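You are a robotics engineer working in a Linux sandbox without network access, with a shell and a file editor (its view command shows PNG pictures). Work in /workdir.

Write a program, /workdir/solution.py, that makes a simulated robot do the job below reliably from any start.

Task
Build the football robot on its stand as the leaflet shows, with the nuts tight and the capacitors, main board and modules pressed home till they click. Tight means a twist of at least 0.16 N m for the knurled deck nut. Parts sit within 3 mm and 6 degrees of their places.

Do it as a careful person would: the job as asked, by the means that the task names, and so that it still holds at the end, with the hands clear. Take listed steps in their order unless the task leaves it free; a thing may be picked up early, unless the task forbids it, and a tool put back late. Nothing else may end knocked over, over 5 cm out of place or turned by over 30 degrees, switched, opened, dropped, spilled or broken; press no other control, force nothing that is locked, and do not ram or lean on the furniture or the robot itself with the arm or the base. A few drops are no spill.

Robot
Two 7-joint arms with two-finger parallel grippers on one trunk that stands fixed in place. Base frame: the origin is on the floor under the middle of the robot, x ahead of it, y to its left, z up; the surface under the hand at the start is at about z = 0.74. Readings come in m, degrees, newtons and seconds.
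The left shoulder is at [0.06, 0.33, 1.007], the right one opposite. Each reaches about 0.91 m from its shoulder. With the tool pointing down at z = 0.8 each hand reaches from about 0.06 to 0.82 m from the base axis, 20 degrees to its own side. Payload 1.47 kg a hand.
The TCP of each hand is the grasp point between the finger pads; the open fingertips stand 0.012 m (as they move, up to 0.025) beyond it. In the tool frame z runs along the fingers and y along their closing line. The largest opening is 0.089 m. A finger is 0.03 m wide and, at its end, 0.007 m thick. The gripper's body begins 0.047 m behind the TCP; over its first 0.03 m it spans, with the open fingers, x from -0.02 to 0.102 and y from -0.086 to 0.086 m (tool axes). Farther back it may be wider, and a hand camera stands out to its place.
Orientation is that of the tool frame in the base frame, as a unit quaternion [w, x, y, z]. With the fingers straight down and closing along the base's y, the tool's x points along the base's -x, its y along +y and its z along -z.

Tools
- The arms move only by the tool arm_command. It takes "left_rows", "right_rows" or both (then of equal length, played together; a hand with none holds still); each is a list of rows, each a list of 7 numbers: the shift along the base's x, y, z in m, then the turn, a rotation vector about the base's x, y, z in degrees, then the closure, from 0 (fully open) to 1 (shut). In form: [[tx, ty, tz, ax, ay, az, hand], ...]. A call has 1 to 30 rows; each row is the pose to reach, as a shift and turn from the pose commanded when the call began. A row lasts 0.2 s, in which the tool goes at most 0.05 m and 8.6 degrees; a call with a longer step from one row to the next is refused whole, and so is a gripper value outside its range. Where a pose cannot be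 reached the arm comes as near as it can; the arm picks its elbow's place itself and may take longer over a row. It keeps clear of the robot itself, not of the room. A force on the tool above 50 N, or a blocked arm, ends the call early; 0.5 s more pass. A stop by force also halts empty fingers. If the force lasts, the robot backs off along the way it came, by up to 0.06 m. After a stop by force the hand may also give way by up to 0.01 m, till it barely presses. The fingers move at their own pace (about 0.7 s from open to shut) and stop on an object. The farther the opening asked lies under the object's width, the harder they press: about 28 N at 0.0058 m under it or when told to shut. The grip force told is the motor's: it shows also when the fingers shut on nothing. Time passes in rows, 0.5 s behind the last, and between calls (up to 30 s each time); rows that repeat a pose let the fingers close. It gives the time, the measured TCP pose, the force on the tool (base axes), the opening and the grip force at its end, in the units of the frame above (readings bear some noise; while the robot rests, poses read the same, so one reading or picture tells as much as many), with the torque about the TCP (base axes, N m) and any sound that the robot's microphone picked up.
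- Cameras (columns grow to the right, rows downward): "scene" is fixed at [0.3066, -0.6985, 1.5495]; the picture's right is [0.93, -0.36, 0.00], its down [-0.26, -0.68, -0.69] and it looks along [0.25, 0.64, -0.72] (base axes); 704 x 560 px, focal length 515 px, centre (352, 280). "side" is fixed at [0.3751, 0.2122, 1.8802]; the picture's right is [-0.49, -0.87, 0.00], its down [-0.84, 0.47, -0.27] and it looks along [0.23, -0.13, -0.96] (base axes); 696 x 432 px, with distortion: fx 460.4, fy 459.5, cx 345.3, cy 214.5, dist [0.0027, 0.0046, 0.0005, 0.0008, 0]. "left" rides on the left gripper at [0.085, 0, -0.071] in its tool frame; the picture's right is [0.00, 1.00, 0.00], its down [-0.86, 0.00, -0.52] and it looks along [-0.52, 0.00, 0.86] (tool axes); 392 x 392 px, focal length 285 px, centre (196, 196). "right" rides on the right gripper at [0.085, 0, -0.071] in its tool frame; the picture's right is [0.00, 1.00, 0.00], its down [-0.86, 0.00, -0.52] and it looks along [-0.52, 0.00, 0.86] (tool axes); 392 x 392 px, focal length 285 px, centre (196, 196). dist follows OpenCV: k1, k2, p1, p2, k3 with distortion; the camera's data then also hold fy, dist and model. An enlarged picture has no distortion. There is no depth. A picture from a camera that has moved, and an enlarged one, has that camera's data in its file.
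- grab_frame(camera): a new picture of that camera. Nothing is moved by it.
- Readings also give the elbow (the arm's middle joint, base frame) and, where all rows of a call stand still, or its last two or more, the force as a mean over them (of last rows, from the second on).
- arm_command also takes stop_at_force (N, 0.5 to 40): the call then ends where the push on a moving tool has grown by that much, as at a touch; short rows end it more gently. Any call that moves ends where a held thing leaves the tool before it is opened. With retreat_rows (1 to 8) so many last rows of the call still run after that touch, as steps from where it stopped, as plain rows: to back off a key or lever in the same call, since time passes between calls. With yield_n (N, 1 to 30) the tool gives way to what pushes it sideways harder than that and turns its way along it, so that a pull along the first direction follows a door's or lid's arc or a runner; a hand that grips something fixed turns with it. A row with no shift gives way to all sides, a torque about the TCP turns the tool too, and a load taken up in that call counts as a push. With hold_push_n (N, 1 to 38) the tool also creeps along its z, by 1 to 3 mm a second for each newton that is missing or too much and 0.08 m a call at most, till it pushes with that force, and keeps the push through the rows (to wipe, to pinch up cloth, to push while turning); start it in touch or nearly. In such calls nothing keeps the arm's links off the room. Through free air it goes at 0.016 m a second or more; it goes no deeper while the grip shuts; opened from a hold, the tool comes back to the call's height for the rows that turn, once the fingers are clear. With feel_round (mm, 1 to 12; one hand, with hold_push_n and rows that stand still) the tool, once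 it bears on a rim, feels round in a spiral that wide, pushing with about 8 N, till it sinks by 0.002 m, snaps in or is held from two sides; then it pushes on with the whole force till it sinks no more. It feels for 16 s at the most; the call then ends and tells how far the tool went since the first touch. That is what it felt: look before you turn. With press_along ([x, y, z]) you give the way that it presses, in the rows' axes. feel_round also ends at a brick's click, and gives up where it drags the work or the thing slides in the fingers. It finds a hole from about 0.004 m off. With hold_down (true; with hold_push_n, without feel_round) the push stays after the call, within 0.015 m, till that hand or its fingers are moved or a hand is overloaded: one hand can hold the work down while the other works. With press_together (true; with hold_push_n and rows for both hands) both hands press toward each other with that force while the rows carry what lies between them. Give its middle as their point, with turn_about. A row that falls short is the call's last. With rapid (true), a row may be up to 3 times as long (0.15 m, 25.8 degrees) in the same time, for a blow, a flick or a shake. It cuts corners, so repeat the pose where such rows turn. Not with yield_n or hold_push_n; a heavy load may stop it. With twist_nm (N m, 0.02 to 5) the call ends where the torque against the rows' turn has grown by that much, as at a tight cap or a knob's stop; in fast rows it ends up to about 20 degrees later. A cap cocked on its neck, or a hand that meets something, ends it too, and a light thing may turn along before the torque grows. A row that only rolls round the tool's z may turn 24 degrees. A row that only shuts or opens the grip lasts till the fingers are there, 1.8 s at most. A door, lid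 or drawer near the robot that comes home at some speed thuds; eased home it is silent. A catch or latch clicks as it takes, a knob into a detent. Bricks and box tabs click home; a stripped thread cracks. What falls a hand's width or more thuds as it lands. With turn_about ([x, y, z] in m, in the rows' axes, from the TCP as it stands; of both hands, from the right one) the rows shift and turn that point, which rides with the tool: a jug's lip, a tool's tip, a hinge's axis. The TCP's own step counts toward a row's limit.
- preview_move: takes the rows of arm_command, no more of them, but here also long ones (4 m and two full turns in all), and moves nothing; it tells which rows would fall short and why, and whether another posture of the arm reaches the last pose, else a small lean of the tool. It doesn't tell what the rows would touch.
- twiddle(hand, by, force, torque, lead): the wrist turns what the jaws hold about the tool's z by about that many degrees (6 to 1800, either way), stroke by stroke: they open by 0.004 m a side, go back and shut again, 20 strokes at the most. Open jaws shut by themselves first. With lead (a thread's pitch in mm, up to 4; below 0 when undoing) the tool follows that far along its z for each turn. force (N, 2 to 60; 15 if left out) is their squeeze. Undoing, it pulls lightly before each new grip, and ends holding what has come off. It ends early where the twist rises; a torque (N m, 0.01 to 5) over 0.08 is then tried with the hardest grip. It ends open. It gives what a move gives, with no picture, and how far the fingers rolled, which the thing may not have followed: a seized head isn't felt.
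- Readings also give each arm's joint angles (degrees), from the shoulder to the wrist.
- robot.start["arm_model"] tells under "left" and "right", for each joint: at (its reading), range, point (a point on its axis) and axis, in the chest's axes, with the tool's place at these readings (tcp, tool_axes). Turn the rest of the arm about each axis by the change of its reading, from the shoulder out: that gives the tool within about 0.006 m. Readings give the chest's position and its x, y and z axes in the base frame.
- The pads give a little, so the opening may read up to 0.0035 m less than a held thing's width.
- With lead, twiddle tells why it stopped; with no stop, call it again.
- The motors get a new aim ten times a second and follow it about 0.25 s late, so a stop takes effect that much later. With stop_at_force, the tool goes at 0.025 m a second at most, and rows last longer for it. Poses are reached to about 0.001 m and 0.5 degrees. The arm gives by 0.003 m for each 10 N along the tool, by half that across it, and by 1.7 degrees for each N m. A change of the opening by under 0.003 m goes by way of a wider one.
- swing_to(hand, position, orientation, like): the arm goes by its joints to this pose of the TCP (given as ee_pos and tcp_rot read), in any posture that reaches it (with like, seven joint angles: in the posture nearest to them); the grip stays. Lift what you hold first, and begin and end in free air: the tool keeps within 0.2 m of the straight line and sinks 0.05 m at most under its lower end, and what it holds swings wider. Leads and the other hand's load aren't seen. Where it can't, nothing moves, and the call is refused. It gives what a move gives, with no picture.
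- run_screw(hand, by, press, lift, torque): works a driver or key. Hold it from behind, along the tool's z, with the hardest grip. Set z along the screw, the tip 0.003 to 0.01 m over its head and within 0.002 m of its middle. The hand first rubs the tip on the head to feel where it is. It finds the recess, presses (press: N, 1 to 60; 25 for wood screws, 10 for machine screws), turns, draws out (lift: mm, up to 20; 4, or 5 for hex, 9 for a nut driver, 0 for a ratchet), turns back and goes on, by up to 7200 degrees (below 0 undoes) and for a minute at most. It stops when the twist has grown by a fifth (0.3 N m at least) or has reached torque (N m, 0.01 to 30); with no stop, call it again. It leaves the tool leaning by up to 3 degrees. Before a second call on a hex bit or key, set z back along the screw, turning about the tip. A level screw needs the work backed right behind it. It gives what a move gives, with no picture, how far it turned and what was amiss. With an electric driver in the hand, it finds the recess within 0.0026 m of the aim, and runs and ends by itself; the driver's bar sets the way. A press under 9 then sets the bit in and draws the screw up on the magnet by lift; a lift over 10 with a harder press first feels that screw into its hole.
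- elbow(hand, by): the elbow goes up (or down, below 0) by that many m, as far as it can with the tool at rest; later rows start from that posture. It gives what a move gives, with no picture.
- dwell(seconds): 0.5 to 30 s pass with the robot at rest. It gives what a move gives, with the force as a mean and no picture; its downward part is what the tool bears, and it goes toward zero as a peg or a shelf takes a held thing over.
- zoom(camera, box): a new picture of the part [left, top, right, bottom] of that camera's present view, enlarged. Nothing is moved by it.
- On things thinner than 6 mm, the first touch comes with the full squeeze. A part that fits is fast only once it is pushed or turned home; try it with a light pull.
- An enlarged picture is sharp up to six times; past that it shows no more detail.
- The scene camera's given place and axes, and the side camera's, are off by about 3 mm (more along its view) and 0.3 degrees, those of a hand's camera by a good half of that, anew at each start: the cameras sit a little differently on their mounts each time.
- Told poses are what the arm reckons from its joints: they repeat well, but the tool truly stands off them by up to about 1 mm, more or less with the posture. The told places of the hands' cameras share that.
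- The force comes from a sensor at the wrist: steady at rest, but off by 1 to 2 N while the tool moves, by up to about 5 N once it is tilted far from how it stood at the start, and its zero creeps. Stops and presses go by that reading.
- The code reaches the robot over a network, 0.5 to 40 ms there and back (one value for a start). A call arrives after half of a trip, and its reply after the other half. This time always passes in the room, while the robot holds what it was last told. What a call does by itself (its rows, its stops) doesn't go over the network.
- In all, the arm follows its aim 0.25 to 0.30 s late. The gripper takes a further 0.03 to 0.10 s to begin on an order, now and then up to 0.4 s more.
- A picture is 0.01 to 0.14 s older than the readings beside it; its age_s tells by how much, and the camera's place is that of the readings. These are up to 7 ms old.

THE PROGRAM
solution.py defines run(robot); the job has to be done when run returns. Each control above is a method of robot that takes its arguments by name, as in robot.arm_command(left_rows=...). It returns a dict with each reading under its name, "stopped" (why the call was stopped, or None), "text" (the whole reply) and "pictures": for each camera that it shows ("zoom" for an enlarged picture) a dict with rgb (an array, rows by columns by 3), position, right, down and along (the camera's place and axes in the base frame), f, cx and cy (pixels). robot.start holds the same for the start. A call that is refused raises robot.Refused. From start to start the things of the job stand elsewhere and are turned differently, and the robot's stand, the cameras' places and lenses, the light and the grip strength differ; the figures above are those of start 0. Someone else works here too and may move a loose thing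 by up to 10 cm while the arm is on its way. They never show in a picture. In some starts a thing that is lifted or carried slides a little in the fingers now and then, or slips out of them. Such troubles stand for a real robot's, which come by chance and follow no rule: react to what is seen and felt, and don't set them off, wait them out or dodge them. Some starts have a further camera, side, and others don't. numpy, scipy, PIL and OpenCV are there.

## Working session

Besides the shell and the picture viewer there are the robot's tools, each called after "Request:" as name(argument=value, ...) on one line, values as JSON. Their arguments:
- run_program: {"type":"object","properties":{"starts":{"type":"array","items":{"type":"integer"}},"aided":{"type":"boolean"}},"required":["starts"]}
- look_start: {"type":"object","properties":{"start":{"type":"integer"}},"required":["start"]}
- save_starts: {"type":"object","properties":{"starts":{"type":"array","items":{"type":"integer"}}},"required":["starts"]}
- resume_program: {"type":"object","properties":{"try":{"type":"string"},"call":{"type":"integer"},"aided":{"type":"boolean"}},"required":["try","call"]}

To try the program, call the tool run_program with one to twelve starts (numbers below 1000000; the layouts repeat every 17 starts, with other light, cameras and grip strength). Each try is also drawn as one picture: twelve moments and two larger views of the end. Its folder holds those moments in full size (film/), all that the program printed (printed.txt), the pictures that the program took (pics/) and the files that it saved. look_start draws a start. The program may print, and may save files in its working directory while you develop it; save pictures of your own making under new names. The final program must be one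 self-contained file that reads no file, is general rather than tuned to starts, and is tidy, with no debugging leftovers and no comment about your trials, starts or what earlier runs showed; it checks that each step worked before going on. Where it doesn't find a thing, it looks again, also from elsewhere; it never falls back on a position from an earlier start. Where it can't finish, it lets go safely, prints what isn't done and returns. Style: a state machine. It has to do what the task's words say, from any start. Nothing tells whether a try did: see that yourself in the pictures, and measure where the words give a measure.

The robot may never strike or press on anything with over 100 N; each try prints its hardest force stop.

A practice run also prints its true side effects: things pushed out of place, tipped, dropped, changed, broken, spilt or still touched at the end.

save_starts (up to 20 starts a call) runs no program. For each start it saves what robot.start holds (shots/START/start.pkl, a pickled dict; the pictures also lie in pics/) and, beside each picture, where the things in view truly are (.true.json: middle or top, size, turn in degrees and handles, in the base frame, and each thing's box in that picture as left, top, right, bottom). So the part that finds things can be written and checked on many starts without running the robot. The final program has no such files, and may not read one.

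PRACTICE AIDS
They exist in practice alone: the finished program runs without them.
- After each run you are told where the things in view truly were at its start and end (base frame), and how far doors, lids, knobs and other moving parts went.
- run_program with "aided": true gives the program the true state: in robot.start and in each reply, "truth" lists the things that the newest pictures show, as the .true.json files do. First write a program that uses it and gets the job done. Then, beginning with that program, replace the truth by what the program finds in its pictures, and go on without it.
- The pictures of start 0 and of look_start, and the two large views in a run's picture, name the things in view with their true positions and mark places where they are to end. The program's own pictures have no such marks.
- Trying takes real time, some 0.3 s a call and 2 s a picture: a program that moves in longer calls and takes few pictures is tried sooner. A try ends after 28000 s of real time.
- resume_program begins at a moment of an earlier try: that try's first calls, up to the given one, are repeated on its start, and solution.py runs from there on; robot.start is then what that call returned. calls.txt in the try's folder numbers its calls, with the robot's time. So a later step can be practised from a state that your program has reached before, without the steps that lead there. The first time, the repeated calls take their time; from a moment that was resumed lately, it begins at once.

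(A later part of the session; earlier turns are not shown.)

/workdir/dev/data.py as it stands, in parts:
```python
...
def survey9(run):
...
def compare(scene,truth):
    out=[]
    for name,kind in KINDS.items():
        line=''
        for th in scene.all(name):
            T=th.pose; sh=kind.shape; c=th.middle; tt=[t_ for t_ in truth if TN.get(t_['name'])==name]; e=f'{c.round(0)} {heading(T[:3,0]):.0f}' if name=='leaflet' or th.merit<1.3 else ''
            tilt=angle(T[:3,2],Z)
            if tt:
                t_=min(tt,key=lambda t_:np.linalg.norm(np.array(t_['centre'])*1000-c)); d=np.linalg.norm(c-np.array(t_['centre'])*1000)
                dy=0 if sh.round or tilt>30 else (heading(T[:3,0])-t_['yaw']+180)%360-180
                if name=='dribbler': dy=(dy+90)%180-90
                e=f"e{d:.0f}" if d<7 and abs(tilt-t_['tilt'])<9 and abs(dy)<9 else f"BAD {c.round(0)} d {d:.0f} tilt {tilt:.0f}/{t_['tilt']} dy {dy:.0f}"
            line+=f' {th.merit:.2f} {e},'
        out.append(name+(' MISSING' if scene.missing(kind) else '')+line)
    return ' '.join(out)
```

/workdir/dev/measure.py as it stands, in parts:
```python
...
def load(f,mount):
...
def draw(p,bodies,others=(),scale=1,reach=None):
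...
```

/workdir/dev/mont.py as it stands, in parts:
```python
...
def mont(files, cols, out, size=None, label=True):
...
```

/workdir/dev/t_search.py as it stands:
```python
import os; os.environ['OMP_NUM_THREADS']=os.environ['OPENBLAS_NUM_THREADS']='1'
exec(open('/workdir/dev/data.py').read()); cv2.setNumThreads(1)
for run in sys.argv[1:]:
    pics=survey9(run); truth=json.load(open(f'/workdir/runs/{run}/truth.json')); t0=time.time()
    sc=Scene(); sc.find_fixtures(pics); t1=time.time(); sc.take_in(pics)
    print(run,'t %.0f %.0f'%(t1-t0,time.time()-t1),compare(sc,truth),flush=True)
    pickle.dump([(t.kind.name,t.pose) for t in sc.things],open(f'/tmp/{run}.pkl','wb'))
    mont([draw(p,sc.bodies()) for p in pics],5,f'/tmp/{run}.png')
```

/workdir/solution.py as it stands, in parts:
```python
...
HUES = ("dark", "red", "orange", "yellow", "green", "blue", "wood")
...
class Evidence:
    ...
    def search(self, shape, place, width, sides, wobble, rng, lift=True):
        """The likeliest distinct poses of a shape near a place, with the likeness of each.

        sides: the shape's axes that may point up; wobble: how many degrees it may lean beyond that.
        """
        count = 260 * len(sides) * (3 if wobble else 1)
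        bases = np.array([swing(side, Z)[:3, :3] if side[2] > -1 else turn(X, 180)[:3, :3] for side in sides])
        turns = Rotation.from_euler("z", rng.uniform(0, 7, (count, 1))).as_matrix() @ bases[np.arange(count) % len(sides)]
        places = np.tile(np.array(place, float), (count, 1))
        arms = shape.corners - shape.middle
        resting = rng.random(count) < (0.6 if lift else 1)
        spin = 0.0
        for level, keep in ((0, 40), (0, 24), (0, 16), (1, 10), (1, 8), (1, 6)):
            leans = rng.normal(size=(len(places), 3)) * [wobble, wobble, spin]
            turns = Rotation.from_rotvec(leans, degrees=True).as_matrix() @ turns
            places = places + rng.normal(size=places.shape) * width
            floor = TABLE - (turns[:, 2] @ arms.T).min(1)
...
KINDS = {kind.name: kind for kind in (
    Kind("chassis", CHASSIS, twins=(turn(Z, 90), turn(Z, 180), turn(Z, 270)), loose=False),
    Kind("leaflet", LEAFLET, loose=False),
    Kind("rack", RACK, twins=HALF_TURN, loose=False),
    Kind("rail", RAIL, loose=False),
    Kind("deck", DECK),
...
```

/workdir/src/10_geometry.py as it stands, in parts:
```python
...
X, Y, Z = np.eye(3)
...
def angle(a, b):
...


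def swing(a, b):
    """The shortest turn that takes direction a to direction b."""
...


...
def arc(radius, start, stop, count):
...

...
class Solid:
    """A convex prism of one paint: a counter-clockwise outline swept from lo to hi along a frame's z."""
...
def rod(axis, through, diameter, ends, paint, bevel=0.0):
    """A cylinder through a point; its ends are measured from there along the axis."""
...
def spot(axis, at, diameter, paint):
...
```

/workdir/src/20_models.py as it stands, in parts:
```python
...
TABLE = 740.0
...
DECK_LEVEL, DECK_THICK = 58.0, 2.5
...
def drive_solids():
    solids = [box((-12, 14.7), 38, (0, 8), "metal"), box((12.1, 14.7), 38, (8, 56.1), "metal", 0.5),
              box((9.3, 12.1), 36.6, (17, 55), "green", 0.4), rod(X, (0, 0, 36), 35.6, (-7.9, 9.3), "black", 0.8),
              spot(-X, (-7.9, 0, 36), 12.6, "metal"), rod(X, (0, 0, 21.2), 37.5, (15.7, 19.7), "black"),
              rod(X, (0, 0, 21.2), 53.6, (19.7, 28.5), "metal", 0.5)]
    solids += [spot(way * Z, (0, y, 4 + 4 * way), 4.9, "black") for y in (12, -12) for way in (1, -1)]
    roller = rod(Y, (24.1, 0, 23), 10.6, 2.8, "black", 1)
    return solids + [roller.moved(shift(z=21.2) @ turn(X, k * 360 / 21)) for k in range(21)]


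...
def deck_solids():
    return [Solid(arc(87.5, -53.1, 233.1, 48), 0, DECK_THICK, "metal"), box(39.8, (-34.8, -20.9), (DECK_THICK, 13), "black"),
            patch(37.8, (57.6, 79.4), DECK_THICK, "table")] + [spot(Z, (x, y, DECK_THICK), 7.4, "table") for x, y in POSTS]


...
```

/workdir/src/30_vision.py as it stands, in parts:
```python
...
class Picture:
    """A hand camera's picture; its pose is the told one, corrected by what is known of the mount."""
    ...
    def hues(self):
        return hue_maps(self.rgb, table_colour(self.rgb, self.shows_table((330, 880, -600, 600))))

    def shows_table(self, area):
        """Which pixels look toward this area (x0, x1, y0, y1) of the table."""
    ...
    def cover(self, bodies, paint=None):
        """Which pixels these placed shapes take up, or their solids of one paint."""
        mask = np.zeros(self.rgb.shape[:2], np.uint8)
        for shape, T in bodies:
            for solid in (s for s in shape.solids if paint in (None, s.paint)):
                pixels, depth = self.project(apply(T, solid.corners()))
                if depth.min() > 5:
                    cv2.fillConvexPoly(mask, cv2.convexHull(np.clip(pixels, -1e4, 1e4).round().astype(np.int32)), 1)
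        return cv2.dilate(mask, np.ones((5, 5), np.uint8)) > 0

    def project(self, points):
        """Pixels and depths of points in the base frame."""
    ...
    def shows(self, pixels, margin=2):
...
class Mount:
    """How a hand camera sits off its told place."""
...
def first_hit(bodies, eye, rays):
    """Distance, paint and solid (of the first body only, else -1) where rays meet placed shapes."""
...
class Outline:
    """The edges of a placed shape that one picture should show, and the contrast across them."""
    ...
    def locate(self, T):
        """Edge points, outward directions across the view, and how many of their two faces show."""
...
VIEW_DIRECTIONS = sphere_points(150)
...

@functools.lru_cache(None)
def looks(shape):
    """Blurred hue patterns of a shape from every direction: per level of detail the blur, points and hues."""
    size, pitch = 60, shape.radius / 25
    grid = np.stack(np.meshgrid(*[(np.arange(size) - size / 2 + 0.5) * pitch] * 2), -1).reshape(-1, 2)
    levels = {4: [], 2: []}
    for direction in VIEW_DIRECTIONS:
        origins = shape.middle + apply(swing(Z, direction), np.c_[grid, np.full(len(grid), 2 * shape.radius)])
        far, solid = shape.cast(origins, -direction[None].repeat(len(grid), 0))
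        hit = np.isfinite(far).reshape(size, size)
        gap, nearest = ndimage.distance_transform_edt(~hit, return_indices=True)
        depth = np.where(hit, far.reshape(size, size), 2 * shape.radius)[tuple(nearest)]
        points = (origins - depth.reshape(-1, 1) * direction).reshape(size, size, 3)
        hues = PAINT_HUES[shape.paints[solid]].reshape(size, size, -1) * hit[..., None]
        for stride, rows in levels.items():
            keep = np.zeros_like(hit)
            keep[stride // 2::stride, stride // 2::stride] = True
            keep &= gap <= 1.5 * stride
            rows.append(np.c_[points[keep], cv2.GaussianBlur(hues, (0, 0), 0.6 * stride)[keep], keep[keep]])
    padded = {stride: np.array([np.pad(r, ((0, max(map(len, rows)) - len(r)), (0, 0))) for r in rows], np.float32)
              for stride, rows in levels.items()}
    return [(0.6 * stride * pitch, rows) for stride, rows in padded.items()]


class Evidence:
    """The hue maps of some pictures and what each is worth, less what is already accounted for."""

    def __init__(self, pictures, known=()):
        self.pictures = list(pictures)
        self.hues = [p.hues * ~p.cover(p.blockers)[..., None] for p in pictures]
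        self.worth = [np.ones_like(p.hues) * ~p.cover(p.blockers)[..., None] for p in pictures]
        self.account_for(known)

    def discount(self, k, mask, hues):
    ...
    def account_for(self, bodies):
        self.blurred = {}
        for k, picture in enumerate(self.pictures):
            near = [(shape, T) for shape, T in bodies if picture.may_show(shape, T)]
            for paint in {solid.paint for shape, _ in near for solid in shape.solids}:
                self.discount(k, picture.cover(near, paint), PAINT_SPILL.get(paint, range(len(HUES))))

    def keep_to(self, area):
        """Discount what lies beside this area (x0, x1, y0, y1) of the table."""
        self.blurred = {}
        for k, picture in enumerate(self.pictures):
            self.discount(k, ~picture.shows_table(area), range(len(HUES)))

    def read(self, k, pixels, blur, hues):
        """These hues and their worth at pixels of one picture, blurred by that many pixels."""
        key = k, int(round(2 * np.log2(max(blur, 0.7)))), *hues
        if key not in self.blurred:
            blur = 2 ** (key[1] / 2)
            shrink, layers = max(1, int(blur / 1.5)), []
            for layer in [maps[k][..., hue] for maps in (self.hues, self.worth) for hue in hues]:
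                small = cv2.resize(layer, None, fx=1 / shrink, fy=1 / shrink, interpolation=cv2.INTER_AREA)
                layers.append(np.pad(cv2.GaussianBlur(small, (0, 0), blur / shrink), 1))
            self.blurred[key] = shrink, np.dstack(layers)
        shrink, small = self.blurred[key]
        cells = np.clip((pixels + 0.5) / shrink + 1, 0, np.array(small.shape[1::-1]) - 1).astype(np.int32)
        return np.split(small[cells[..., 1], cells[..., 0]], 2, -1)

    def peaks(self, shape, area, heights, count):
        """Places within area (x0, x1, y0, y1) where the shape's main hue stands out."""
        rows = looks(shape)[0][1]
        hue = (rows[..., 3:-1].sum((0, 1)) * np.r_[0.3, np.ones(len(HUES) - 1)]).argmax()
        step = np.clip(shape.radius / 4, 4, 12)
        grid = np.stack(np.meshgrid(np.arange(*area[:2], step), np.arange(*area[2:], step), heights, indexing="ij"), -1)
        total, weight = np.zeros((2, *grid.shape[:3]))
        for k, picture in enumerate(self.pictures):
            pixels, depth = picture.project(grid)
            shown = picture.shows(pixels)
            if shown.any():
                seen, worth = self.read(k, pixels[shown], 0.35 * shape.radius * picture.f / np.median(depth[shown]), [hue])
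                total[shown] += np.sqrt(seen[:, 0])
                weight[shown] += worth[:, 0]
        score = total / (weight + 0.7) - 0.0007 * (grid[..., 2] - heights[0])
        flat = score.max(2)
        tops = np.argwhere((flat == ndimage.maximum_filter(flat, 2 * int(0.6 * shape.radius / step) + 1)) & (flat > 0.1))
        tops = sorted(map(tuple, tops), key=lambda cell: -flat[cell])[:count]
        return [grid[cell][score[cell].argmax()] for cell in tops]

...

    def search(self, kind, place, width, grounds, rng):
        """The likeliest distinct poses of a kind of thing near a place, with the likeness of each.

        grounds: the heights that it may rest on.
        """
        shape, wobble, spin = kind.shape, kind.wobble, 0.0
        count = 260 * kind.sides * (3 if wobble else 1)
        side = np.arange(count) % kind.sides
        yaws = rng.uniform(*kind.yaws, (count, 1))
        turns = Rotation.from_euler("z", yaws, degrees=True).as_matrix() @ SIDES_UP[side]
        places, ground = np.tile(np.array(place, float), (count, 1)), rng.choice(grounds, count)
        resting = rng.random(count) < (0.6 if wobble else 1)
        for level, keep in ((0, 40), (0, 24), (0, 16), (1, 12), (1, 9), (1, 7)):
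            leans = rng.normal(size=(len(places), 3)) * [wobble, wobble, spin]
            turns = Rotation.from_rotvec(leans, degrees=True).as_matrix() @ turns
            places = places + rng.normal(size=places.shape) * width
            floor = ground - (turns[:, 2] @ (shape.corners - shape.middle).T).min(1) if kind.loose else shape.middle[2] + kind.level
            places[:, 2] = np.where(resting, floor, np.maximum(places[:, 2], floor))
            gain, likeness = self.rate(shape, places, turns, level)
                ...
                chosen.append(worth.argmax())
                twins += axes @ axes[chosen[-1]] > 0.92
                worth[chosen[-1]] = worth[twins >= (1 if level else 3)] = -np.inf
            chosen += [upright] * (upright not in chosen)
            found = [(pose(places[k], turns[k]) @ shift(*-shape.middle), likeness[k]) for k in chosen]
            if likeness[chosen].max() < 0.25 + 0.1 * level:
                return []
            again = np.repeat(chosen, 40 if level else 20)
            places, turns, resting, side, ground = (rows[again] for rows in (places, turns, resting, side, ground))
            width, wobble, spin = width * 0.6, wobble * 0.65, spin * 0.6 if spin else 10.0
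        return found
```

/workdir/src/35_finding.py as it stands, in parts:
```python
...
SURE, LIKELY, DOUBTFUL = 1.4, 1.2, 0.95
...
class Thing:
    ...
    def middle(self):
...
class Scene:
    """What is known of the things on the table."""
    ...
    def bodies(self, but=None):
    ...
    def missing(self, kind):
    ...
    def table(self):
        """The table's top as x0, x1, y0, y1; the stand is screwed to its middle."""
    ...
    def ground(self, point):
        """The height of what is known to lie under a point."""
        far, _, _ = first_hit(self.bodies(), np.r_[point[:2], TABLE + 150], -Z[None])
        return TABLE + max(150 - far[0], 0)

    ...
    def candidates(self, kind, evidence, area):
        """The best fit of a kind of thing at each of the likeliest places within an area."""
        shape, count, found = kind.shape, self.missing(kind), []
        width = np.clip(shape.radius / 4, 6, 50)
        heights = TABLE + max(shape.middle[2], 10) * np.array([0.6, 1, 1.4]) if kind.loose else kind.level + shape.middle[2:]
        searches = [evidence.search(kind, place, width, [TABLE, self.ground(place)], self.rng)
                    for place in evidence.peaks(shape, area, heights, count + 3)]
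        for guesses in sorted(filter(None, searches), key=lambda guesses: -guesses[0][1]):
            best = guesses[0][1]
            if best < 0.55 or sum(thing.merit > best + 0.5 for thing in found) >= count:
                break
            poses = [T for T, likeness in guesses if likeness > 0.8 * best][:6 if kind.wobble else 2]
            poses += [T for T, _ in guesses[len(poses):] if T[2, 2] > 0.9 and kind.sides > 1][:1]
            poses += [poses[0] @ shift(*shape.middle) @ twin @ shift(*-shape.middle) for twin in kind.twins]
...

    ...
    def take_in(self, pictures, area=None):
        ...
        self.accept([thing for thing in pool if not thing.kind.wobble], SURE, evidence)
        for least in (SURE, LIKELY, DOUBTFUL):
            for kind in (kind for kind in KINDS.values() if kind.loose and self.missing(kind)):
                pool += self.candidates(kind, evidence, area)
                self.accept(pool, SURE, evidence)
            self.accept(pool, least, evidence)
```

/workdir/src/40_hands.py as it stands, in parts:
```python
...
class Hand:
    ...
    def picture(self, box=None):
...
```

View /tmp/m.png

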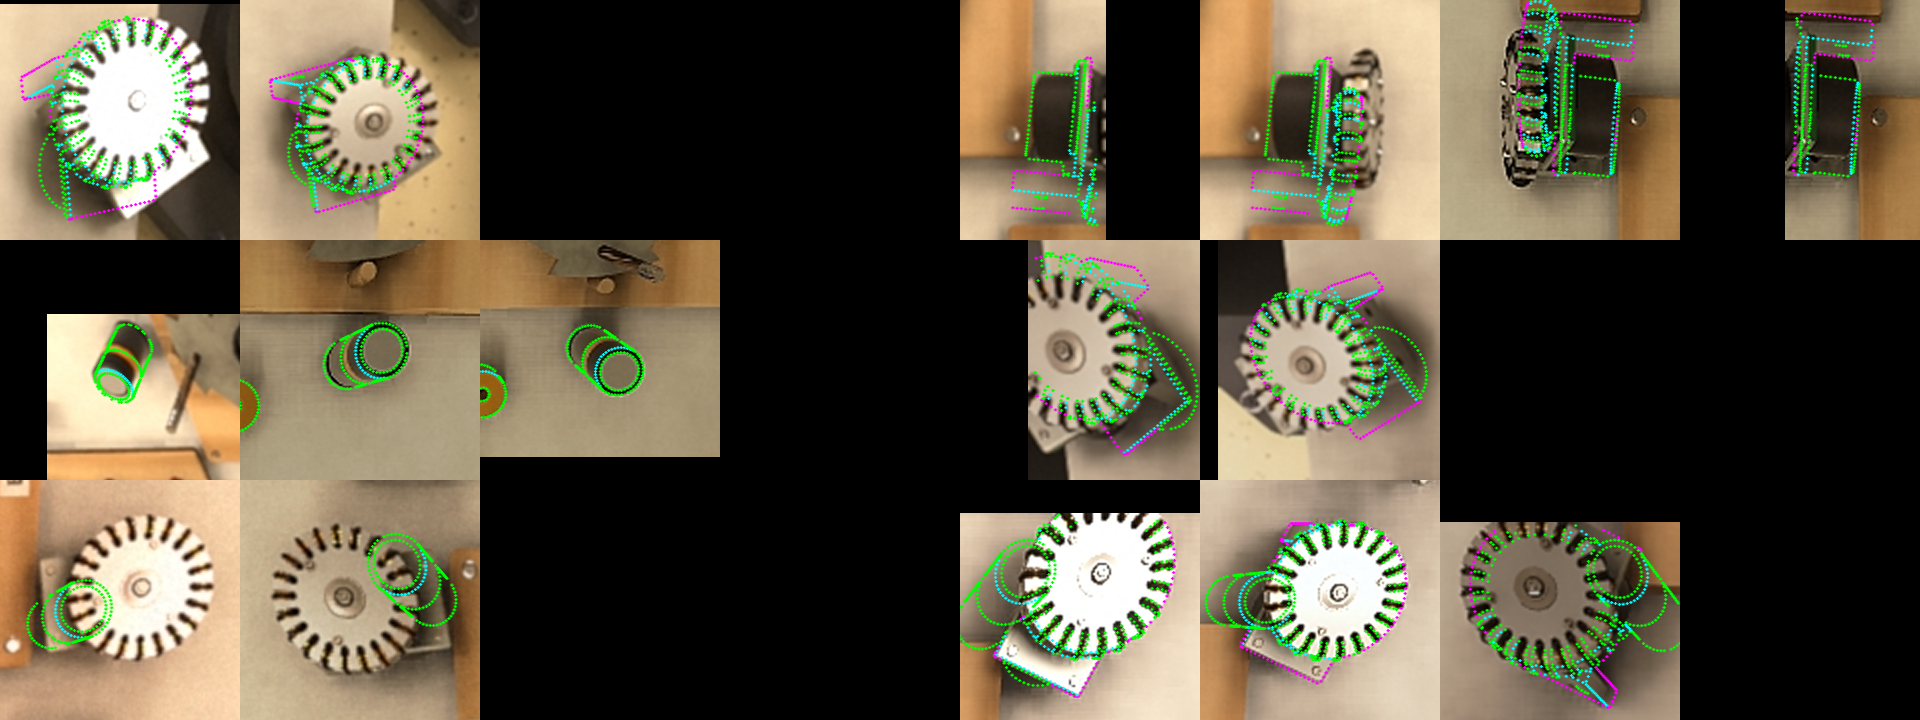

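```bash
cd /workdir && cat > src/15_paints.py <<'E'
# ---------------------------------------------------------------- paints

DARK, RED, ORANGE, YELLOW, GREEN, BLUE, WOOD, GREY, EDGE = HUES = range(9)

# Typical colour of each paint, the hue that it answers to, and those that it may give rise to under some light.
PAINTS = {
    "metal": ((125, 120, 100), {}, (DARK, YELLOW, WOOD)),
    "plate": ((125, 120, 100), {GREY: 0.6}, (DARK, YELLOW, WOOD)),
    "black": ((35, 32, 28), {DARK: 0.85}, ()),
    "print": ((110, 100, 85), {GREY: 0.6}, HUES),
    "red": ((170, 25, 20), {RED: 1}, (DARK, ORANGE)),
    "orange": ((175, 65, 20), {ORANGE: 1}, (DARK, RED, YELLOW, WOOD)),
    "yellow": ((205, 140, 35), {YELLOW: 1}, (ORANGE, WOOD)),
    "green": ((25, 85, 35), {GREEN: 0.9}, (DARK,)),
    "blue": ((45, 65, 140), {BLUE: 1}, (DARK,)),
    "teal": ((15, 85, 115), {BLUE: 0.7}, (DARK,)),
    "wood": ((180, 125, 65), {WOOD: 1}, (ORANGE, YELLOW)),
    "white": ((215, 200, 170), {}, (YELLOW,)),
    "paper": ((215, 200, 170), {}, HUES),
    "finger": ((30, 28, 25), {}, HUES),
    "table": ((185, 170, 145), {}, ()),
}
PAINT_NAMES = list(PAINTS)
PAINT_RGB = np.array([rgb for rgb, _, _ in PAINTS.values()], float)
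PAINT_HUES = np.array([[hues.get(hue, 0) for hue in HUES] for _, hues, _ in PAINTS.values()], np.float32)
SHINY = np.isin(PAINT_NAMES, ["metal", "plate"])
VIVID = np.isin(PAINT_NAMES, ["black", "red", "orange", "green", "blue"])


def table_colour(rgb, on_table):
    """The colour of the bare table in a picture: that of the brighter ones among the paler pixels."""
    pixels = rgb[on_table if on_table.mean() > 0.1 else np.ones_like(on_table)][::7].astype(float)
    paleness = pixels[:, 2] / (pixels[:, 0] + 30)
    pixels = pixels[(paleness > 0.8 * np.percentile(paleness, 85)) & (pixels[:, 1] >= 0.7 * np.percentile(pixels[:, 1], 85))]
    return np.percentile(pixels, 60, axis=0) + 1 if len(pixels) else PAINT_RGB[-1]


def thin_edges(smooth):
    """Lines one pixel wide along the sharp edges, from 0 to 1 by their contrast."""
    dx, dy = cv2.Sobel(smooth, -1, 1, 0), cv2.Sobel(smooth, -1, 0, 1)
    strength = np.maximum(np.sqrt(np.sum(dx * dx + dy * dy, 2)) / 3 - 14, 0)
    return (cv2.Canny(dx.astype(np.int16), dy.astype(np.int16), 20, 30, L2gradient=True) > 0) * strength / (strength + 20)


def blur_hue(layer, hue, blur):
    """A blurred hue map; that of the edges keeps its strength whatever the blur."""
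    layer = cv2.GaussianBlur(layer, (0, 0), blur)
    return 1.2 * np.tanh(1.6 * blur * layer) if hue == EDGE else layer


def hue_maps(rgb, smooth, white):
    """How much each pixel looks like each of HUES, given the colour of the bare table."""
    colour = (rgb / white).astype(np.float32)
    hue = (cv2.cvtColor(colour, cv2.COLOR_RGB2HSV)[..., 0] + 60) % 360 - 60
    value = colour.max(2)
    strength = (value - colour.min(2)) / (value + 0.15)

    def band(x, *knots):
        return np.interp(x, knots, (0, 1, 1, 0)[:len(knots)])

    vivid = band(strength, 0.36, 0.52)
    glare = band(colour[..., 1], 1.16, 1.28)
    maps = [vivid * band(hue, -35, -20, 9, 15), vivid * band(hue, 9, 15, 26, 32),
            np.maximum(band(strength, 0.43, 0.56) * band(hue, 26, 33, 62, 75), 0.8 * glare),
            band(strength, 0.15, 0.3) * band(hue, 75, 95, 170, 190) * (1 - glare),
            band(strength, 0.28, 0.44) * band(hue, 185, 200, 250, 270) * (1 - glare),
            band(strength, 0.18, 0.28, 0.45, 0.56) * band(hue, 20, 28, 42, 50) * band(value, 0.35, 0.55)]
    plain = np.clip(1 - sum(maps), 0, 1)
    dark, grey = plain * (1 - band(value, 0.25, 0.5)), plain * (1 - band(value, 0.55, 0.9))
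    return np.dstack([dark, *maps, grey * (1 - dark), thin_edges(smooth)]).astype(np.float32)
E
python - <<'E'
s=open('src/20_models.py').read()
s=s.replace('Solid(arc(87.5, -53.1, 233.1, 48), 0, DECK_THICK, "metal")','Solid(arc(87.5, -53.1, 233.1, 48), 0, DECK_THICK, "plate")')
s=s.replace('''              spot(-X, (-7.9, 0, 36), 12.6, "metal"),''','''              spot(-X, (-7.9, 0, 36), 12.6, "metal"), spot(X, (28.5, 0, 21.2), 5.5, "metal"),
             ''').replace("              rod(X, (0, 0, 21.2), 37.5","              rod(X, (0, 0, 21.2), 37.5")
open('src/20_models.py','w').write(s)
s=open('src/30_vision.py').read()
s=s.replace("hue_maps(self.rgb, table_colour","hue_maps(self.rgb, self.smooth, table_colour")
a=s.index("@functools.lru_cache(None)\ndef looks"); b=s.index("class Evidence:")
s=s[:a]+'''@functools.lru_cache(None)
def looks(shape):
    """Blurred hue patterns of a shape from every direction: per level of detail the blur, points and hues."""
    size, pitch, distance = 60, shape.radius / 25, 20 * shape.radius
    pixels, levels = np.indices((size, size)).T, {4: [], 2: []}
    for direction in VIEW_DIRECTIONS:
        eye, (right, down, along) = shape.middle + distance * direction, swing(Z, -direction)[:3, :3].T
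        camera = Picture(dict(rgb=pixels, f=distance / pitch, cx=size / 2, cy=size / 2, position=eye / 1000,
                              right=right, down=down, along=along), Mount())
        rays = camera.rays(pixels)
        far, paint, _ = first_hit([(shape, np.eye(4))], eye, rays.reshape(-1, 3))
        hit = np.isfinite(far).reshape(size, size)
        outside, nearest = ndimage.distance_transform_edt(~hit, return_indices=True)
        points = eye + rays * np.minimum(far, 2 * distance).reshape(size, size)[tuple(nearest)][..., None]
        hues = PAINT_HUES[paint].reshape(size, size, -1)
        outline = Outline(camera, shape, np.eye(4))
        u, v = camera.project(outline.locate(np.eye(4))[0])[0].round().astype(int).T
        np.add.at(hues[..., EDGE], (v, u), 0.65 * outline.weight * shape.step / pitch)
        for stride, rows in levels.items():
            keep = np.zeros_like(hit)
            keep[stride // 2::stride, stride // 2::stride] = True
            keep &= outside <= 1.5 * stride
            blurred = np.dstack([blur_hue(hues[..., hue], hue, 0.6 * stride) for hue in HUES])
            rows.append(np.c_[points[keep], blurred[keep], keep[keep]])
    padded = {stride: np.array([np.pad(r, ((0, max(map(len, rows)) - len(r)), (0, 0))) for r in rows], np.float32)
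              for stride, rows in levels.items()}
    return [(0.6 * stride * pitch, rows) for stride, rows in padded.items()]


'''+s[b:]
s=s.replace('''                self.discount(k, picture.cover(near, paint), PAINT_SPILL.get(paint, range(len(HUES))))
''','''                cover, (_, hues, spill) = picture.cover(near, paint), PAINTS[paint]
                self.discount(k, cover, {*hues, *spill, GREY})
                self.discount(k, cover & ~ndimage.binary_erosion(cover, iterations=5) if paint == "wood" else cover, [EDGE])
''')
s=s.replace("~picture.shows_table(area), range(len(HUES)))","~picture.shows_table(area), HUES[:EDGE])")
s=s.replace('''            for layer in [maps[k][..., hue] for maps in (self.hues, self.worth) for hue in hues]:
                small = cv2.resize(layer, None, fx=1 / shrink, fy=1 / shrink, interpolation=cv2.INTER_AREA)
                layers.append(np.pad(cv2.GaussianBlur(small, (0, 0), blur / shrink), 1))
''','''            for maps, hue in itertools.product((self.hues, self.worth), hues):
                small = cv2.resize(maps[k][..., hue], None, fx=1 / shrink, fy=1 / shrink, interpolation=cv2.INTER_AREA)
                edges = maps is self.hues and hue == EDGE
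                layers.append(np.pad(blur_hue(small * shrink if edges else small, edges * EDGE, blur / shrink), 1))
''')
a=s.index("    def peaks(self"); b=s.index("        step = np.clip(shape.radius / 4, 4, 12)")
s=s[:a]+'''    def peaks(self, shape, area, heights, count):
        """Places within area (x0, x1, y0, y1) where the shape's hues stand out."""
        shares = looks(shape)[1][1][..., 3:-1].sum((0, 1)) * np.where(np.array(HUES) == EDGE, 0.3, 1)
        hues = np.flatnonzero(shares > 0.25 * shares.max())
        shares = shares[hues] / shares[hues].sum()
'''+s[b:]
s=s.replace('''np.median(depth[shown]), [hue])
                total[shown] += np.sqrt(seen[:, 0])
                weight[shown] += worth[:, 0]
''','''np.median(depth[shown]), hues)
                total[shown] += np.sqrt(seen) @ shares
                weight[shown] += worth @ shares
''')
open('src/30_vision.py','w').write(s)
E
sed -n '/^def drive_solids/,/^def module/p' src/20_models.py
cat > /tmp/t.py <<'E'
exec(open('/workdir/dev/data.py').read())
C=np.array([[255,255,255],[255,0,0],[255,128,0],[255,255,0],[0,255,0],[0,80,255],[120,70,30],[60,60,60],[255,0,255]],float)
ims=[]
for run,ks in (('009_start24',(5,6,8,11,12,13)),('009_start18',(5,7,8,11,12,13))):
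    pics=survey9(run)
    ims+=[np.clip(pics[k].hues@C,0,255).astype(np.uint8)[...,::-1] for k in ks]
mont(ims,6,'/tmp/m.png',300)
for k in KINDS.values():
    t=time.time(); L=looks(k.shape); print(k.name,'%.1f'%(time.time()-t),L[1][1][...,3:-1].mean((0,1)),L[1][1].shape)
E
python /tmp/t.py
```

```text
def drive_solids():
    solids = [box((-12, 14.7), 38, (0, 8), "metal"), box((12.1, 14.7), 38, (8, 56.1), "metal", 0.5),
              box((9.3, 12.1), 36.6, (17, 55), "green", 0.4), rod(X, (0, 0, 36), 35.6, (-7.9, 9.3), "black", 0.8),
              spot(-X, (-7.9, 0, 36), 12.6, "metal"), spot(X, (28.5, 0, 21.2), 5.5, "metal"),
              rod(X, (0, 0, 21.2), 37.5, (15.7, 19.7), "black"),
              rod(X, (0, 0, 21.2), 53.6, (19.7, 28.5), "metal", 0.5)]
    solids += [spot(way * Z, (0, y, 4 + 4 * way), 4.9, "black") for y in (12, -12) for way in (1, -1)]
    roller = rod(Y, (24.1, 0, 23), 10.6, 2.8, "black", 1)
    return solids + [roller.moved(shift(z=21.2) @ turn(X, k * 360 / 21)) for k in range(21)]


def module_solids(wide, deep, paint):
chassis 5.9 [0.01 0.   0.01 0.   0.   0.   0.3  0.   0.24] (150, 395, 13)
leaflet 1.5 [0.   0.   0.   0.   0.   0.   0.   0.04 0.21] (150, 402, 13)
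rack 0.7 [0.   0.   0.   0.   0.   0.   0.35 0.   0.22] (150, 234, 13)
rail 0.5 [0.   0.   0.   0.   0.   0.   0.31 0.   0.23] (150, 191, 13)
board 1.2 [0.02 0.01 0.   0.02 0.24 0.01 0.   0.   0.28] (150, 371, 13)
dribbler 0.8 [0.   0.   0.08 0.   0.   0.42 0.   0.   0.23] (150, 345, 13)
solenoid 0.6 [0.   0.   0.19 0.   0.   0.   0.   0.   0.23] (150, 327, 13)
deck 0.6 [0.01 0.   0.   0.   0.   0.   0.   0.23 0.11] (150, 506, 13)
sleeve 0.4 [0.01 0.49 0.   0.   0.   0.   0.   0.   0.22] (150, 230, 13)
gyro 0.4 [0.   0.63 0.   0.   0.   0.   0.   0.   0.17] (150, 459, 13)
radio 0.4 [0.   0.   0.   0.   0.   0.62 0.   0.   0.17] (150, 452, 13)
battery 0.5 [0.28 0.   0.   0.03 0.   0.02 0.   0.   0.2 ] (150, 280, 13)
drive 3.8 [0.2  0.   0.   0.   0.03 0.   0.   0.   0.37] (150, 452, 13)
capacitor 0.6 [0.45 0.   0.   0.06 0.   0.   0.   0.   0.2 ] (150, 350, 13)
nut 0.4 [0.02 0.   0.   0.67 0.   0.   0.   0.   0.14] (150, 561, 13)
```

View /tmp/m.png

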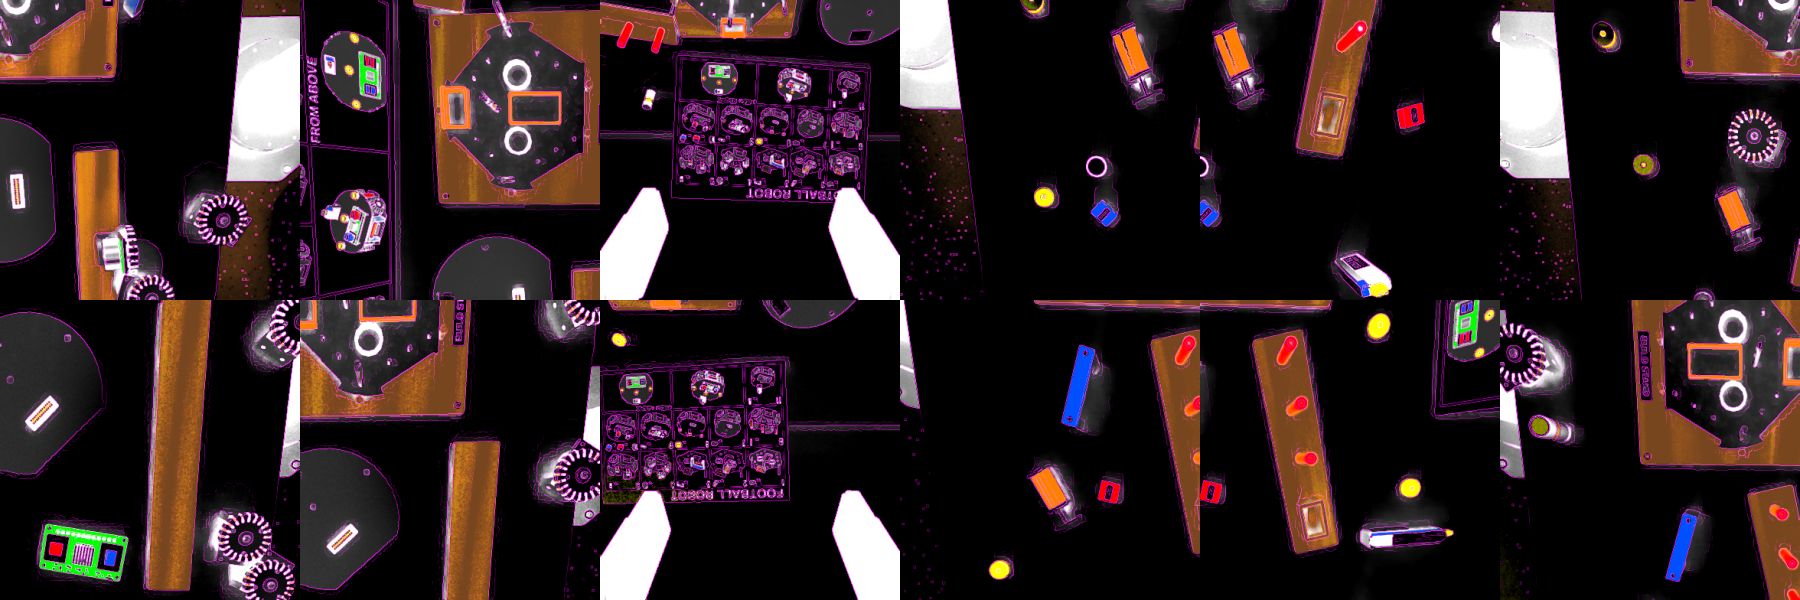

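```bash
cd /workdir && sed -i 's/"print": ((110, 100, 85), {GREY: 0.6}, HUES)/"print": ((110, 100, 85), {GREY: 0.4, EDGE: 0.7}, HUES)/' src/15_paints.py && python - <<'E'
s=open('/workdir/dev/data.py').read()
s=s.replace("e=f\"e{d:.0f}\" if d<7","e=f\"\" if d<7").replace("line+=f' {th.merit:.2f} {e},'","line+=f' {th.merit:.2f}'+(f' {e},' if e else '')").replace("name=='leaflet' or th.merit<1.3","th.merit<1.2")
open('/workdir/dev/data.py','w').write(s)
E
cat > dev/ts.sh <<'E'
cd /workdir
python dev/t_search.py 009_start{17,18,19,20} > /tmp/a.txt 2>&1 & python dev/t_search.py 009_start{21,22,23,24,25} > /tmp/b.txt 2>&1; wait; cat /tmp/a.txt /tmp/b.txt
E
bash dev/ts.sh
```

```text
009_start17 t 18 55 chassis 1.30 leaflet 1.42 rack 1.38 rail 1.14 [ 761. -323.  746.] -88, board 1.66 dribbler 1.74 solenoid 1.41 deck 1.65 sleeve 1.77 1.65 1.63 gyro 1.76 radio 1.82 battery 1.40 BAD [ 671. -445.  795.] d 1 tilt 1/0 dy -12, drive 1.61 1.57 1.61 1.36 capacitor 1.39 1.14 BAD [ 675. -448.  765.] d 189 tilt 179/0 dy 0, nut 1.68 1.58 1.41
009_start18 t 6 35 chassis 1.47 leaflet 1.31 rack 1.40 rail 1.36 board 1.73 dribbler 1.72 solenoid 1.35 deck 1.60 sleeve 1.59 1.57 1.53 BAD [ 601. -314.  769.] d 9 tilt 0/0 dy 0, gyro 1.74 radio 1.74 battery 1.34 drive 1.59 1.40 1.39 1.21 BAD [320. 336. 763.] d 10 tilt 96/95 dy 0, capacitor 1.50 0.99 BAD [343. 321. 805.] d 493 tilt 1/0 dy 0, nut 1.47 1.35 1.10
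009_start19 t 6 27 chassis 1.40 leaflet 1.40 rack 1.42 rail 1.23 board 1.72 dribbler 1.71 solenoid 1.55 deck 1.71 sleeve 1.44 BAD [ 641. -244.  769.] d 9 tilt 0/0 dy 0, 1.36 1.36 gyro 1.84 radio 1.82 battery 1.34 BAD [ 814. -228.  795.] d 4 tilt 1/0 dy 11, drive 1.72 1.63 1.60 1.43 capacitor 1.36 1.14 BAD [ 895. -295.  751.] d 385 tilt 90/0 dy 0, nut 1.63 1.62 1.55
009_start20 t 8 26 chassis 1.44 leaflet 1.15 [804. -87. 872.] -95, rack 1.34 rail 1.18 [ 637. -297.  746.] 90, board 1.71 dribbler 1.71 solenoid 1.52 deck 1.52 sleeve 1.51 BAD [ 642. -343.  769.] d 9 tilt 1/0 dy 0, 1.50 1.49 BAD [ 642. -287.  769.] d 9 tilt 0/0 dy 0, gyro 1.80 radio 1.76 battery 1.32 drive 1.65 1.63 1.63 1.56 capacitor 1.43 1.38 nut 1.59 1.47 1.37
009_start21 t 15 50 chassis 1.38 leaflet 1.35 rack 1.34 rail MISSING board 1.74 dribbler 1.66 solenoid 1.36 deck 1.63 sleeve 1.40 BAD [ 698. -329.  769.] d 9 tilt 0/0 dy 0, 1.39 BAD [ 699. -274.  769.] d 9 tilt 0/0 dy 0, 1.25 BAD [ 696. -220.  769.] d 9 tilt 0/0 dy 0, gyro 1.78 radio 1.75 battery 1.30 drive 1.66 1.60 1.52 BAD [556. 215. 762.] d 7 tilt 83/95 dy 0, 1.51 capacitor MISSING 1.44 nut 1.47 1.43 1.01
009_start22 t 8 41 chassis 1.46 leaflet 1.36 rack 1.45 rail 1.20 [417. 196. 746.] -89, board 1.75 dribbler 1.75 solenoid 1.60 deck 1.67 sleeve 1.50 BAD [ 610. -259.  769.] d 10 tilt 0/0 dy 0, 1.48 1.53 gyro 1.82 radio 1.81 battery 1.39 BAD [ 624. -583.  795.] d 3 tilt 0/0 dy 179, drive 1.68 1.53 1.44 1.11 BAD [296. -95. 774.] d 142 tilt 156/95 dy 0, capacitor MISSING 1.55 nut 1.69 1.49 1.19 BAD [ 649. -603.  751.] d 198 tilt 90/0 dy 0,
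009_start23 t 8 45 chassis 1.46 leaflet 1.28 rack 1.40 rail 1.34 board 1.66 dribbler 1.60 solenoid 1.49 deck 1.62 sleeve 1.51 BAD [ 615. -235.  769.] d 9 tilt 0/0 dy 0, 1.36 1.28 BAD [ 614. -183.  769.] d 9 tilt 0/0 dy 0, gyro 1.71 radio 1.74 battery 1.24 BAD [ 782. -196.  795.] d 0 tilt 0/0 dy 179, drive 1.50 1.49 1.42 BAD [306. 226. 759.] d 7 tilt 85/95 dy 0, 1.16 BAD [343. 214. 807.] d 62 tilt 92/95 dy 0, capacitor MISSING 1.47 nut 1.57 1.56 1.26 BAD [ 881. -257.  751.] d 203 tilt 90/0 dy 0,
009_start24 t 9 28 chassis 1.36 leaflet 1.28 rack 1.44 rail 1.48 board 1.74 dribbler 1.61 solenoid 1.48 deck 1.73 sleeve 1.63 1.58 1.48 BAD [ 657. -247.  769.] d 9 tilt 0/0 dy 0, gyro 1.84 radio 1.75 battery 1.43 drive 1.61 BAD [368. 263. 758.] d 8 tilt 86/96 dy 0, 1.57 1.56 1.62 capacitor MISSING 1.45 nut 1.33 1.25 1.05
009_start25 t 7 25 chassis 1.40 leaflet 1.36 rack 1.43 rail 1.34 board 1.73 dribbler 1.70 solenoid 1.51 deck 1.67 sleeve 1.66 1.65 1.63 gyro 1.83 radio 1.76 battery 1.36 BAD [ 509. -275.  795.] d 3 tilt 0/0 dy 179, drive 1.70 1.66 1.47 1.33 capacitor MISSING 1.54 nut 1.55 1.54 1.31
```

```bash
cd /workdir && python - <<'E'
s=open('src/30_vision.py').read()
s=s.replace("total[shown] += np.sqrt(seen) @ shares","total[shown] += np.exp(0.5 * np.log(seen + 1e-3) @ shares)")
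s=s.replace("np.where(np.array(HUES) == EDGE, 0.3, 1)\n        hues = np.flatnonzero(shares > 0.25 * shares.max())","np.where(np.array(HUES) == EDGE, 0.6, 1)\n        hues = np.flatnonzero(shares > 0.25 * shares.max())")
s=s.replace('''        return cv2.dilate(mask, np.ones((5, 5), np.uint8)) > 0''','''        return cv2.dilate(mask, np.ones((7, 7), np.uint8)) > 0''').replace("binary_erosion(cover, iterations=5)","binary_erosion(cover, iterations=7)")
s=s.replace("def search(self, kind, place, width, grounds, rng):","def search(self, kind, place, width, ground, rng):")
s=s.replace('''        """The likeliest distinct poses of a kind of thing near a place, with the likeness of each.

        grounds: the heights that it may rest on.
        """''','''        """The likeliest distinct poses of a kind of thing near a place on the ground, with the likeness of each."""''')
s=s.replace("places, ground = np.tile(np.array(place, float), (count, 1)), rng.choice(grounds, count)","places = np.tile(np.array(place, float), (count, 1))")
s=s.replace("places, turns, resting, side, ground = (rows[again] for rows in (places, turns, resting, side, ground))","places, turns, resting, side = places[again], turns[again], resting[again], side[again]")
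open('src/30_vision.py','w').write(s)
s=open('src/35_finding.py').read()
s=s.replace("[TABLE, self.ground(place)]","TABLE if kind.wobble else self.ground(place)").replace("heights, count + 3)","heights, count + 4)")
s=s.replace('''        return TABLE + max(150 - far[0], 0)''','''        return TABLE + max(150 - far[0], 0)''')
s=s.replace("first_hit(self.bodies(), np.r_[point[:2], TABLE + 150], -Z[None])","first_hit(firm, np.r_[point[:2], TABLE + 150], -Z[None])").replace('''        far, _, _ = first_hit(firm''','''        firm = [thing.body for thing in self.things if thing.seated or not thing.kind.loose]
        far, _, _ = first_hit(firm''')
s=s.replace('''        for least in (SURE, LIKELY, DOUBTFUL):
            for kind in (kind for kind in KINDS.values() if kind.loose and self.missing(kind)):
                pool += self.candidates(kind, evidence, area)
''','''        searched = {}
        for least in (SURE, LIKELY, DOUBTFUL):
            for kind in KINDS.values():
                if not kind.loose or not self.missing(kind) or searched.get(kind) == len(self.things):
                    continue
                searched[kind] = len(self.things)
                pool += self.candidates(kind, evidence, area)
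''')
open('src/35_finding.py','w').write(s)
E
bash dev/ts.sh
```

```text
009_start17 t 17 53 chassis 1.29 leaflet 1.43 rack 1.39 rail 1.14 [ 762. -323.  746.] -88, board 1.66 dribbler 1.74 solenoid 1.40 deck 1.65 sleeve 1.78 1.65 1.64 gyro 1.79 radio 1.82 battery 1.40 BAD [ 671. -445.  795.] d 1 tilt 1/0 dy -12, drive 1.60 1.55 1.46 1.39 capacitor MISSING 1.41 nut 1.68 1.56 1.40
009_start18 t 10 37 chassis 1.47 leaflet 1.33 rack 1.39 rail 1.37 board 1.73 dribbler 1.73 solenoid 1.35 deck 1.60 sleeve 1.54 1.53 1.51 gyro 1.73 radio 1.74 battery 1.34 drive 1.55 1.47 1.46 1.45 capacitor MISSING 1.49 nut 1.48 1.35 1.10
009_start19 t 7 30 chassis 1.40 leaflet 1.00 [870. -75. 872.] -86, rack 1.42 rail 1.22 board 1.72 dribbler 1.70 solenoid 1.56 deck 1.71 sleeve 1.68 1.38 1.35 gyro 1.84 radio 1.82 battery 1.02 BAD [816. 156. 794.] d 388 tilt 0/0 dy -103, drive 1.71 1.63 1.60 1.44 capacitor MISSING 1.38 nut 1.65 1.63 1.55
009_start20 t 8 25 chassis 1.44 leaflet 1.18 [802. -87. 872.] -93, rack 1.35 rail 1.16 [ 637. -283.  746.] 90, board 1.71 dribbler 1.71 solenoid 1.52 deck 1.52 sleeve 1.54 1.47 1.46 gyro 1.80 radio 1.75 battery 1.33 drive 1.65 1.57 1.56 1.54 capacitor 1.45 1.45 nut 1.58 1.45 1.36
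009_start21 t 13 43 chassis 1.38 leaflet 1.44 rack 1.48 rail 1.42 board 1.74 dribbler 1.66 solenoid 1.36 deck 1.63 sleeve 1.70 1.68 1.45 gyro 1.78 radio 1.75 battery 1.24 drive 1.67 1.66 1.56 BAD [553. 215. 762.] d 5 tilt 85/95 dy 0, 1.52 BAD [454.  -7. 777.] d 7 tilt 17/16 dy -1, capacitor 1.48 1.46 nut 1.48 1.42 1.02
009_start22 t 10 31 chassis 1.46 leaflet 1.36 rack 1.45 rail 1.21 board 1.75 dribbler 1.75 solenoid 1.60 deck 1.67 sleeve 1.59 1.58 1.51 gyro 1.82 radio 1.81 battery 1.39 BAD [ 625. -583.  795.] d 3 tilt 0/0 dy -180, drive 1.68 1.63 1.52 1.44 capacitor 1.57 1.50 nut 1.69 1.47 1.20 BAD [ 649. -603.  751.] d 198 tilt 90/0 dy 0,
009_start23 t 9 38 chassis 1.46 leaflet 1.30 rack 1.40 rail 1.34 board 1.66 dribbler 1.60 solenoid 1.49 deck 1.62 sleeve 1.54 1.40 1.36 gyro 1.70 radio 1.74 battery 1.23 BAD [ 782. -195.  795.] d 1 tilt 0/0 dy -179, drive 1.57 1.56 1.54 1.39 capacitor 1.47 1.38 nut 1.58 1.57 1.26 BAD [ 880. -256.  751.] d 202 tilt 90/0 dy 0,
009_start24 t 8 40 chassis 1.36 leaflet 1.04 [1015.    8.  872.] -90, rack 1.44 rail 1.13 [ 661. -201.  746.] 80, board 1.74 dribbler 1.61 solenoid 1.48 deck 1.73 sleeve 1.68 1.57 1.54 gyro 1.85 radio 1.75 battery 1.44 drive 1.60 BAD [368. 262. 758.] d 8 tilt 85/96 dy 0, 1.57 1.41 BAD [477. 301. 773.] d 4 tilt 17/0 dy 1, 1.71 capacitor MISSING 1.47 nut 1.33 1.25 1.05
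009_start25 t 10 25 chassis 1.40 leaflet 1.38 rack 1.47 rail 1.33 board 1.73 dribbler 1.71 solenoid 1.51 deck 1.67 sleeve 1.67 1.66 1.64 gyro 1.83 radio 1.76 battery 1.36 BAD [ 509. -275.  795.] d 2 tilt 1/0 dy 179, drive 1.71 1.65 1.47 1.33 capacitor 1.57 1.54 nut 1.55 1.54 1.31
```

```bash
cd /workdir && cat > /tmp/t.py <<'E'
import os; os.environ['OMP_NUM_THREADS']=os.environ['OPENBLAS_NUM_THREADS']='1'
exec(open('/workdir/dev/data.py').read())
ims=[]
for run,name,c in (('009_start17','rail',(520,244,746)),('009_start24','leaflet',(832,78,872)),('009_start19','leaflet',(885,93,872)),('009_start17','capacitor',(486,-452,765)),('009_start18','capacitor',(688,-579,765)),('009_start24','capacitor',(496,-374,765)),('009_start22','nut',(428,-389,747)),('009_start22','nut',(649,-603,751))):
    pics=survey9(run); known=[(n,T) for n,T in pickle.load(open(f'/tmp/{run}.pkl','rb')) if n!=name]
    if name in('leaflet','rail'): known=[k for k in known if k[0] in ('chassis','leaflet','rack')]
    sc=Scene(); sc.things=[Thing(KINDS[n],T) for n,T in known]; ev=Evidence(pics,sc.bodies()); kind=KINDS[name]; sh=kind.shape
    if name!='leaflet': ev.keep_to(sc.table)
    area=sc.table if name!='leaflet' else (sc.table[0]+400,sc.table[1]+50,-300,300)
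    hs=TABLE + max(sh.middle[2], 10) * np.array([0.6, 1, 1.4]) if kind.loose else kind.level + sh.middle[2:]
    print(run,name,c,'peaks',[p.round(0)[:2].tolist() for p in ev.peaks(sh,area,hs,7)])
    g=ev.search(kind,np.array(c,float),np.clip(sh.radius/4,6,50),TABLE,sc.rng)
    print('   at truth',[(round(l,2),round(angle(T[:3,2],Z))) for T,l in g[:4]],[round(sc.fit(kind,T,ev,3).merit,2) for T,l in g[:4]])
    if kind.loose:
        row=[]
        for p in pics:
            uv,d=p.project(np.array(c,float))
            if p.shows(uv,5) and len(row)<4:
                im=np.pad(draw(p,[b for b in sc.bodies() if np.linalg.norm(b[1][:3,3]-c)<110],scale=2),((100,100),(100,100),(0,0))); u,v=(uv*2).astype(int)
                row.append(im[v:v+200,u:u+200])
        ims+=row+[np.zeros((200,200,3),np.uint8)]*(4-len(row))
mont(ims,8,'/tmp/m.png')
E
python /tmp/t.py
```

```text
009_start17 rail (520, 244, 746) peaks [[791.0, -227.0], [803.0, -227.0], [515.0, 361.0], [527.0, 361.0], [539.0, 361.0], [803.0, 397.0], [803.0, 409.0]]
   at truth [(np.float64(0.52), 0), (np.float64(0.52), 0), (np.float64(0.62), 0), (np.float64(0.6), 0)] [np.float64(0.68), np.float64(0.67), np.float64(1.16), np.float64(1.04)]
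009_start24 leaflet (832, 78, 872) peaks [[747.0, -24.0], [987.0, -264.0], [987.0, -252.0], [987.0, -240.0], [987.0, -228.0], [987.0, -216.0], [987.0, -204.0]]
   at truth [(np.float64(0.85), 0), (np.float64(0.81), 0), (np.float64(0.81), 0), (np.float64(0.81), 0)] [np.float64(1.06), np.float64(0.97), np.float64(1.0), np.float64(0.97)]
009_start19 leaflet (885, 93, 872) peaks [[744.0, 24.0], [984.0, -300.0], [984.0, -288.0], [984.0, -276.0], [984.0, -264.0], [996.0, -300.0], [996.0, -288.0]]
   at truth [(np.float64(0.84), 0), (np.float64(0.81), 0)] [np.float64(1.4), np.float64(0.99)]
009_start17 capacitor (486, -452, 765) peaks [[649.0, -174.0], [525.0, 52.0], [505.0, 66.0], [779.0, 422.0], [642.0, 38.0], [429.0, 271.0], [484.0, -448.0]]
   at truth [(np.float64(0.76), 0), (np.float64(0.59), 180), (np.float64(0.34), 90), (np.float64(0.33), 90)] [np.float64(1.56), np.float64(1.26), np.float64(0.51), np.float64(0.5)]
009_start18 capacitor (688, -579, 765) peaks [[330.0, 68.0], [364.0, 294.0], [343.0, -172.0], [631.0, -452.0], [337.0, 342.0], [343.0, -110.0], [446.0, 75.0]]
   at truth [(np.float64(0.71), 0), (np.float64(0.51), 180), (np.float64(0.38), 90), (np.float64(0.37), 90)] [np.float64(1.4), np.float64(0.97), np.float64(0.68), np.float64(0.65)]
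009_start24 capacitor (496, -374, 765) peaks [[840.0, -227.0], [785.0, 136.0], [758.0, -35.0], [806.0, -35.0], [648.0, -330.0], [806.0, 232.0], [470.0, 328.0]]
   at truth [(np.float64(0.79), 0), (np.float64(0.59), 180), (np.float64(0.36), 90), (np.float64(0.29), 90)] [np.float64(1.52), np.float64(1.1), np.float64(0.55), np.float64(0.55)]
009_start22 nut (428, -389, 747) peaks [[526.0, -302.0], [498.0, -486.0], [430.0, -398.0], [430.0, -390.0]]
   at truth [] []
009_start22 nut (649, -603, 751) peaks [[526.0, -302.0], [498.0, -486.0], [430.0, -398.0], [430.0, -390.0]]
   at truth [] []
```

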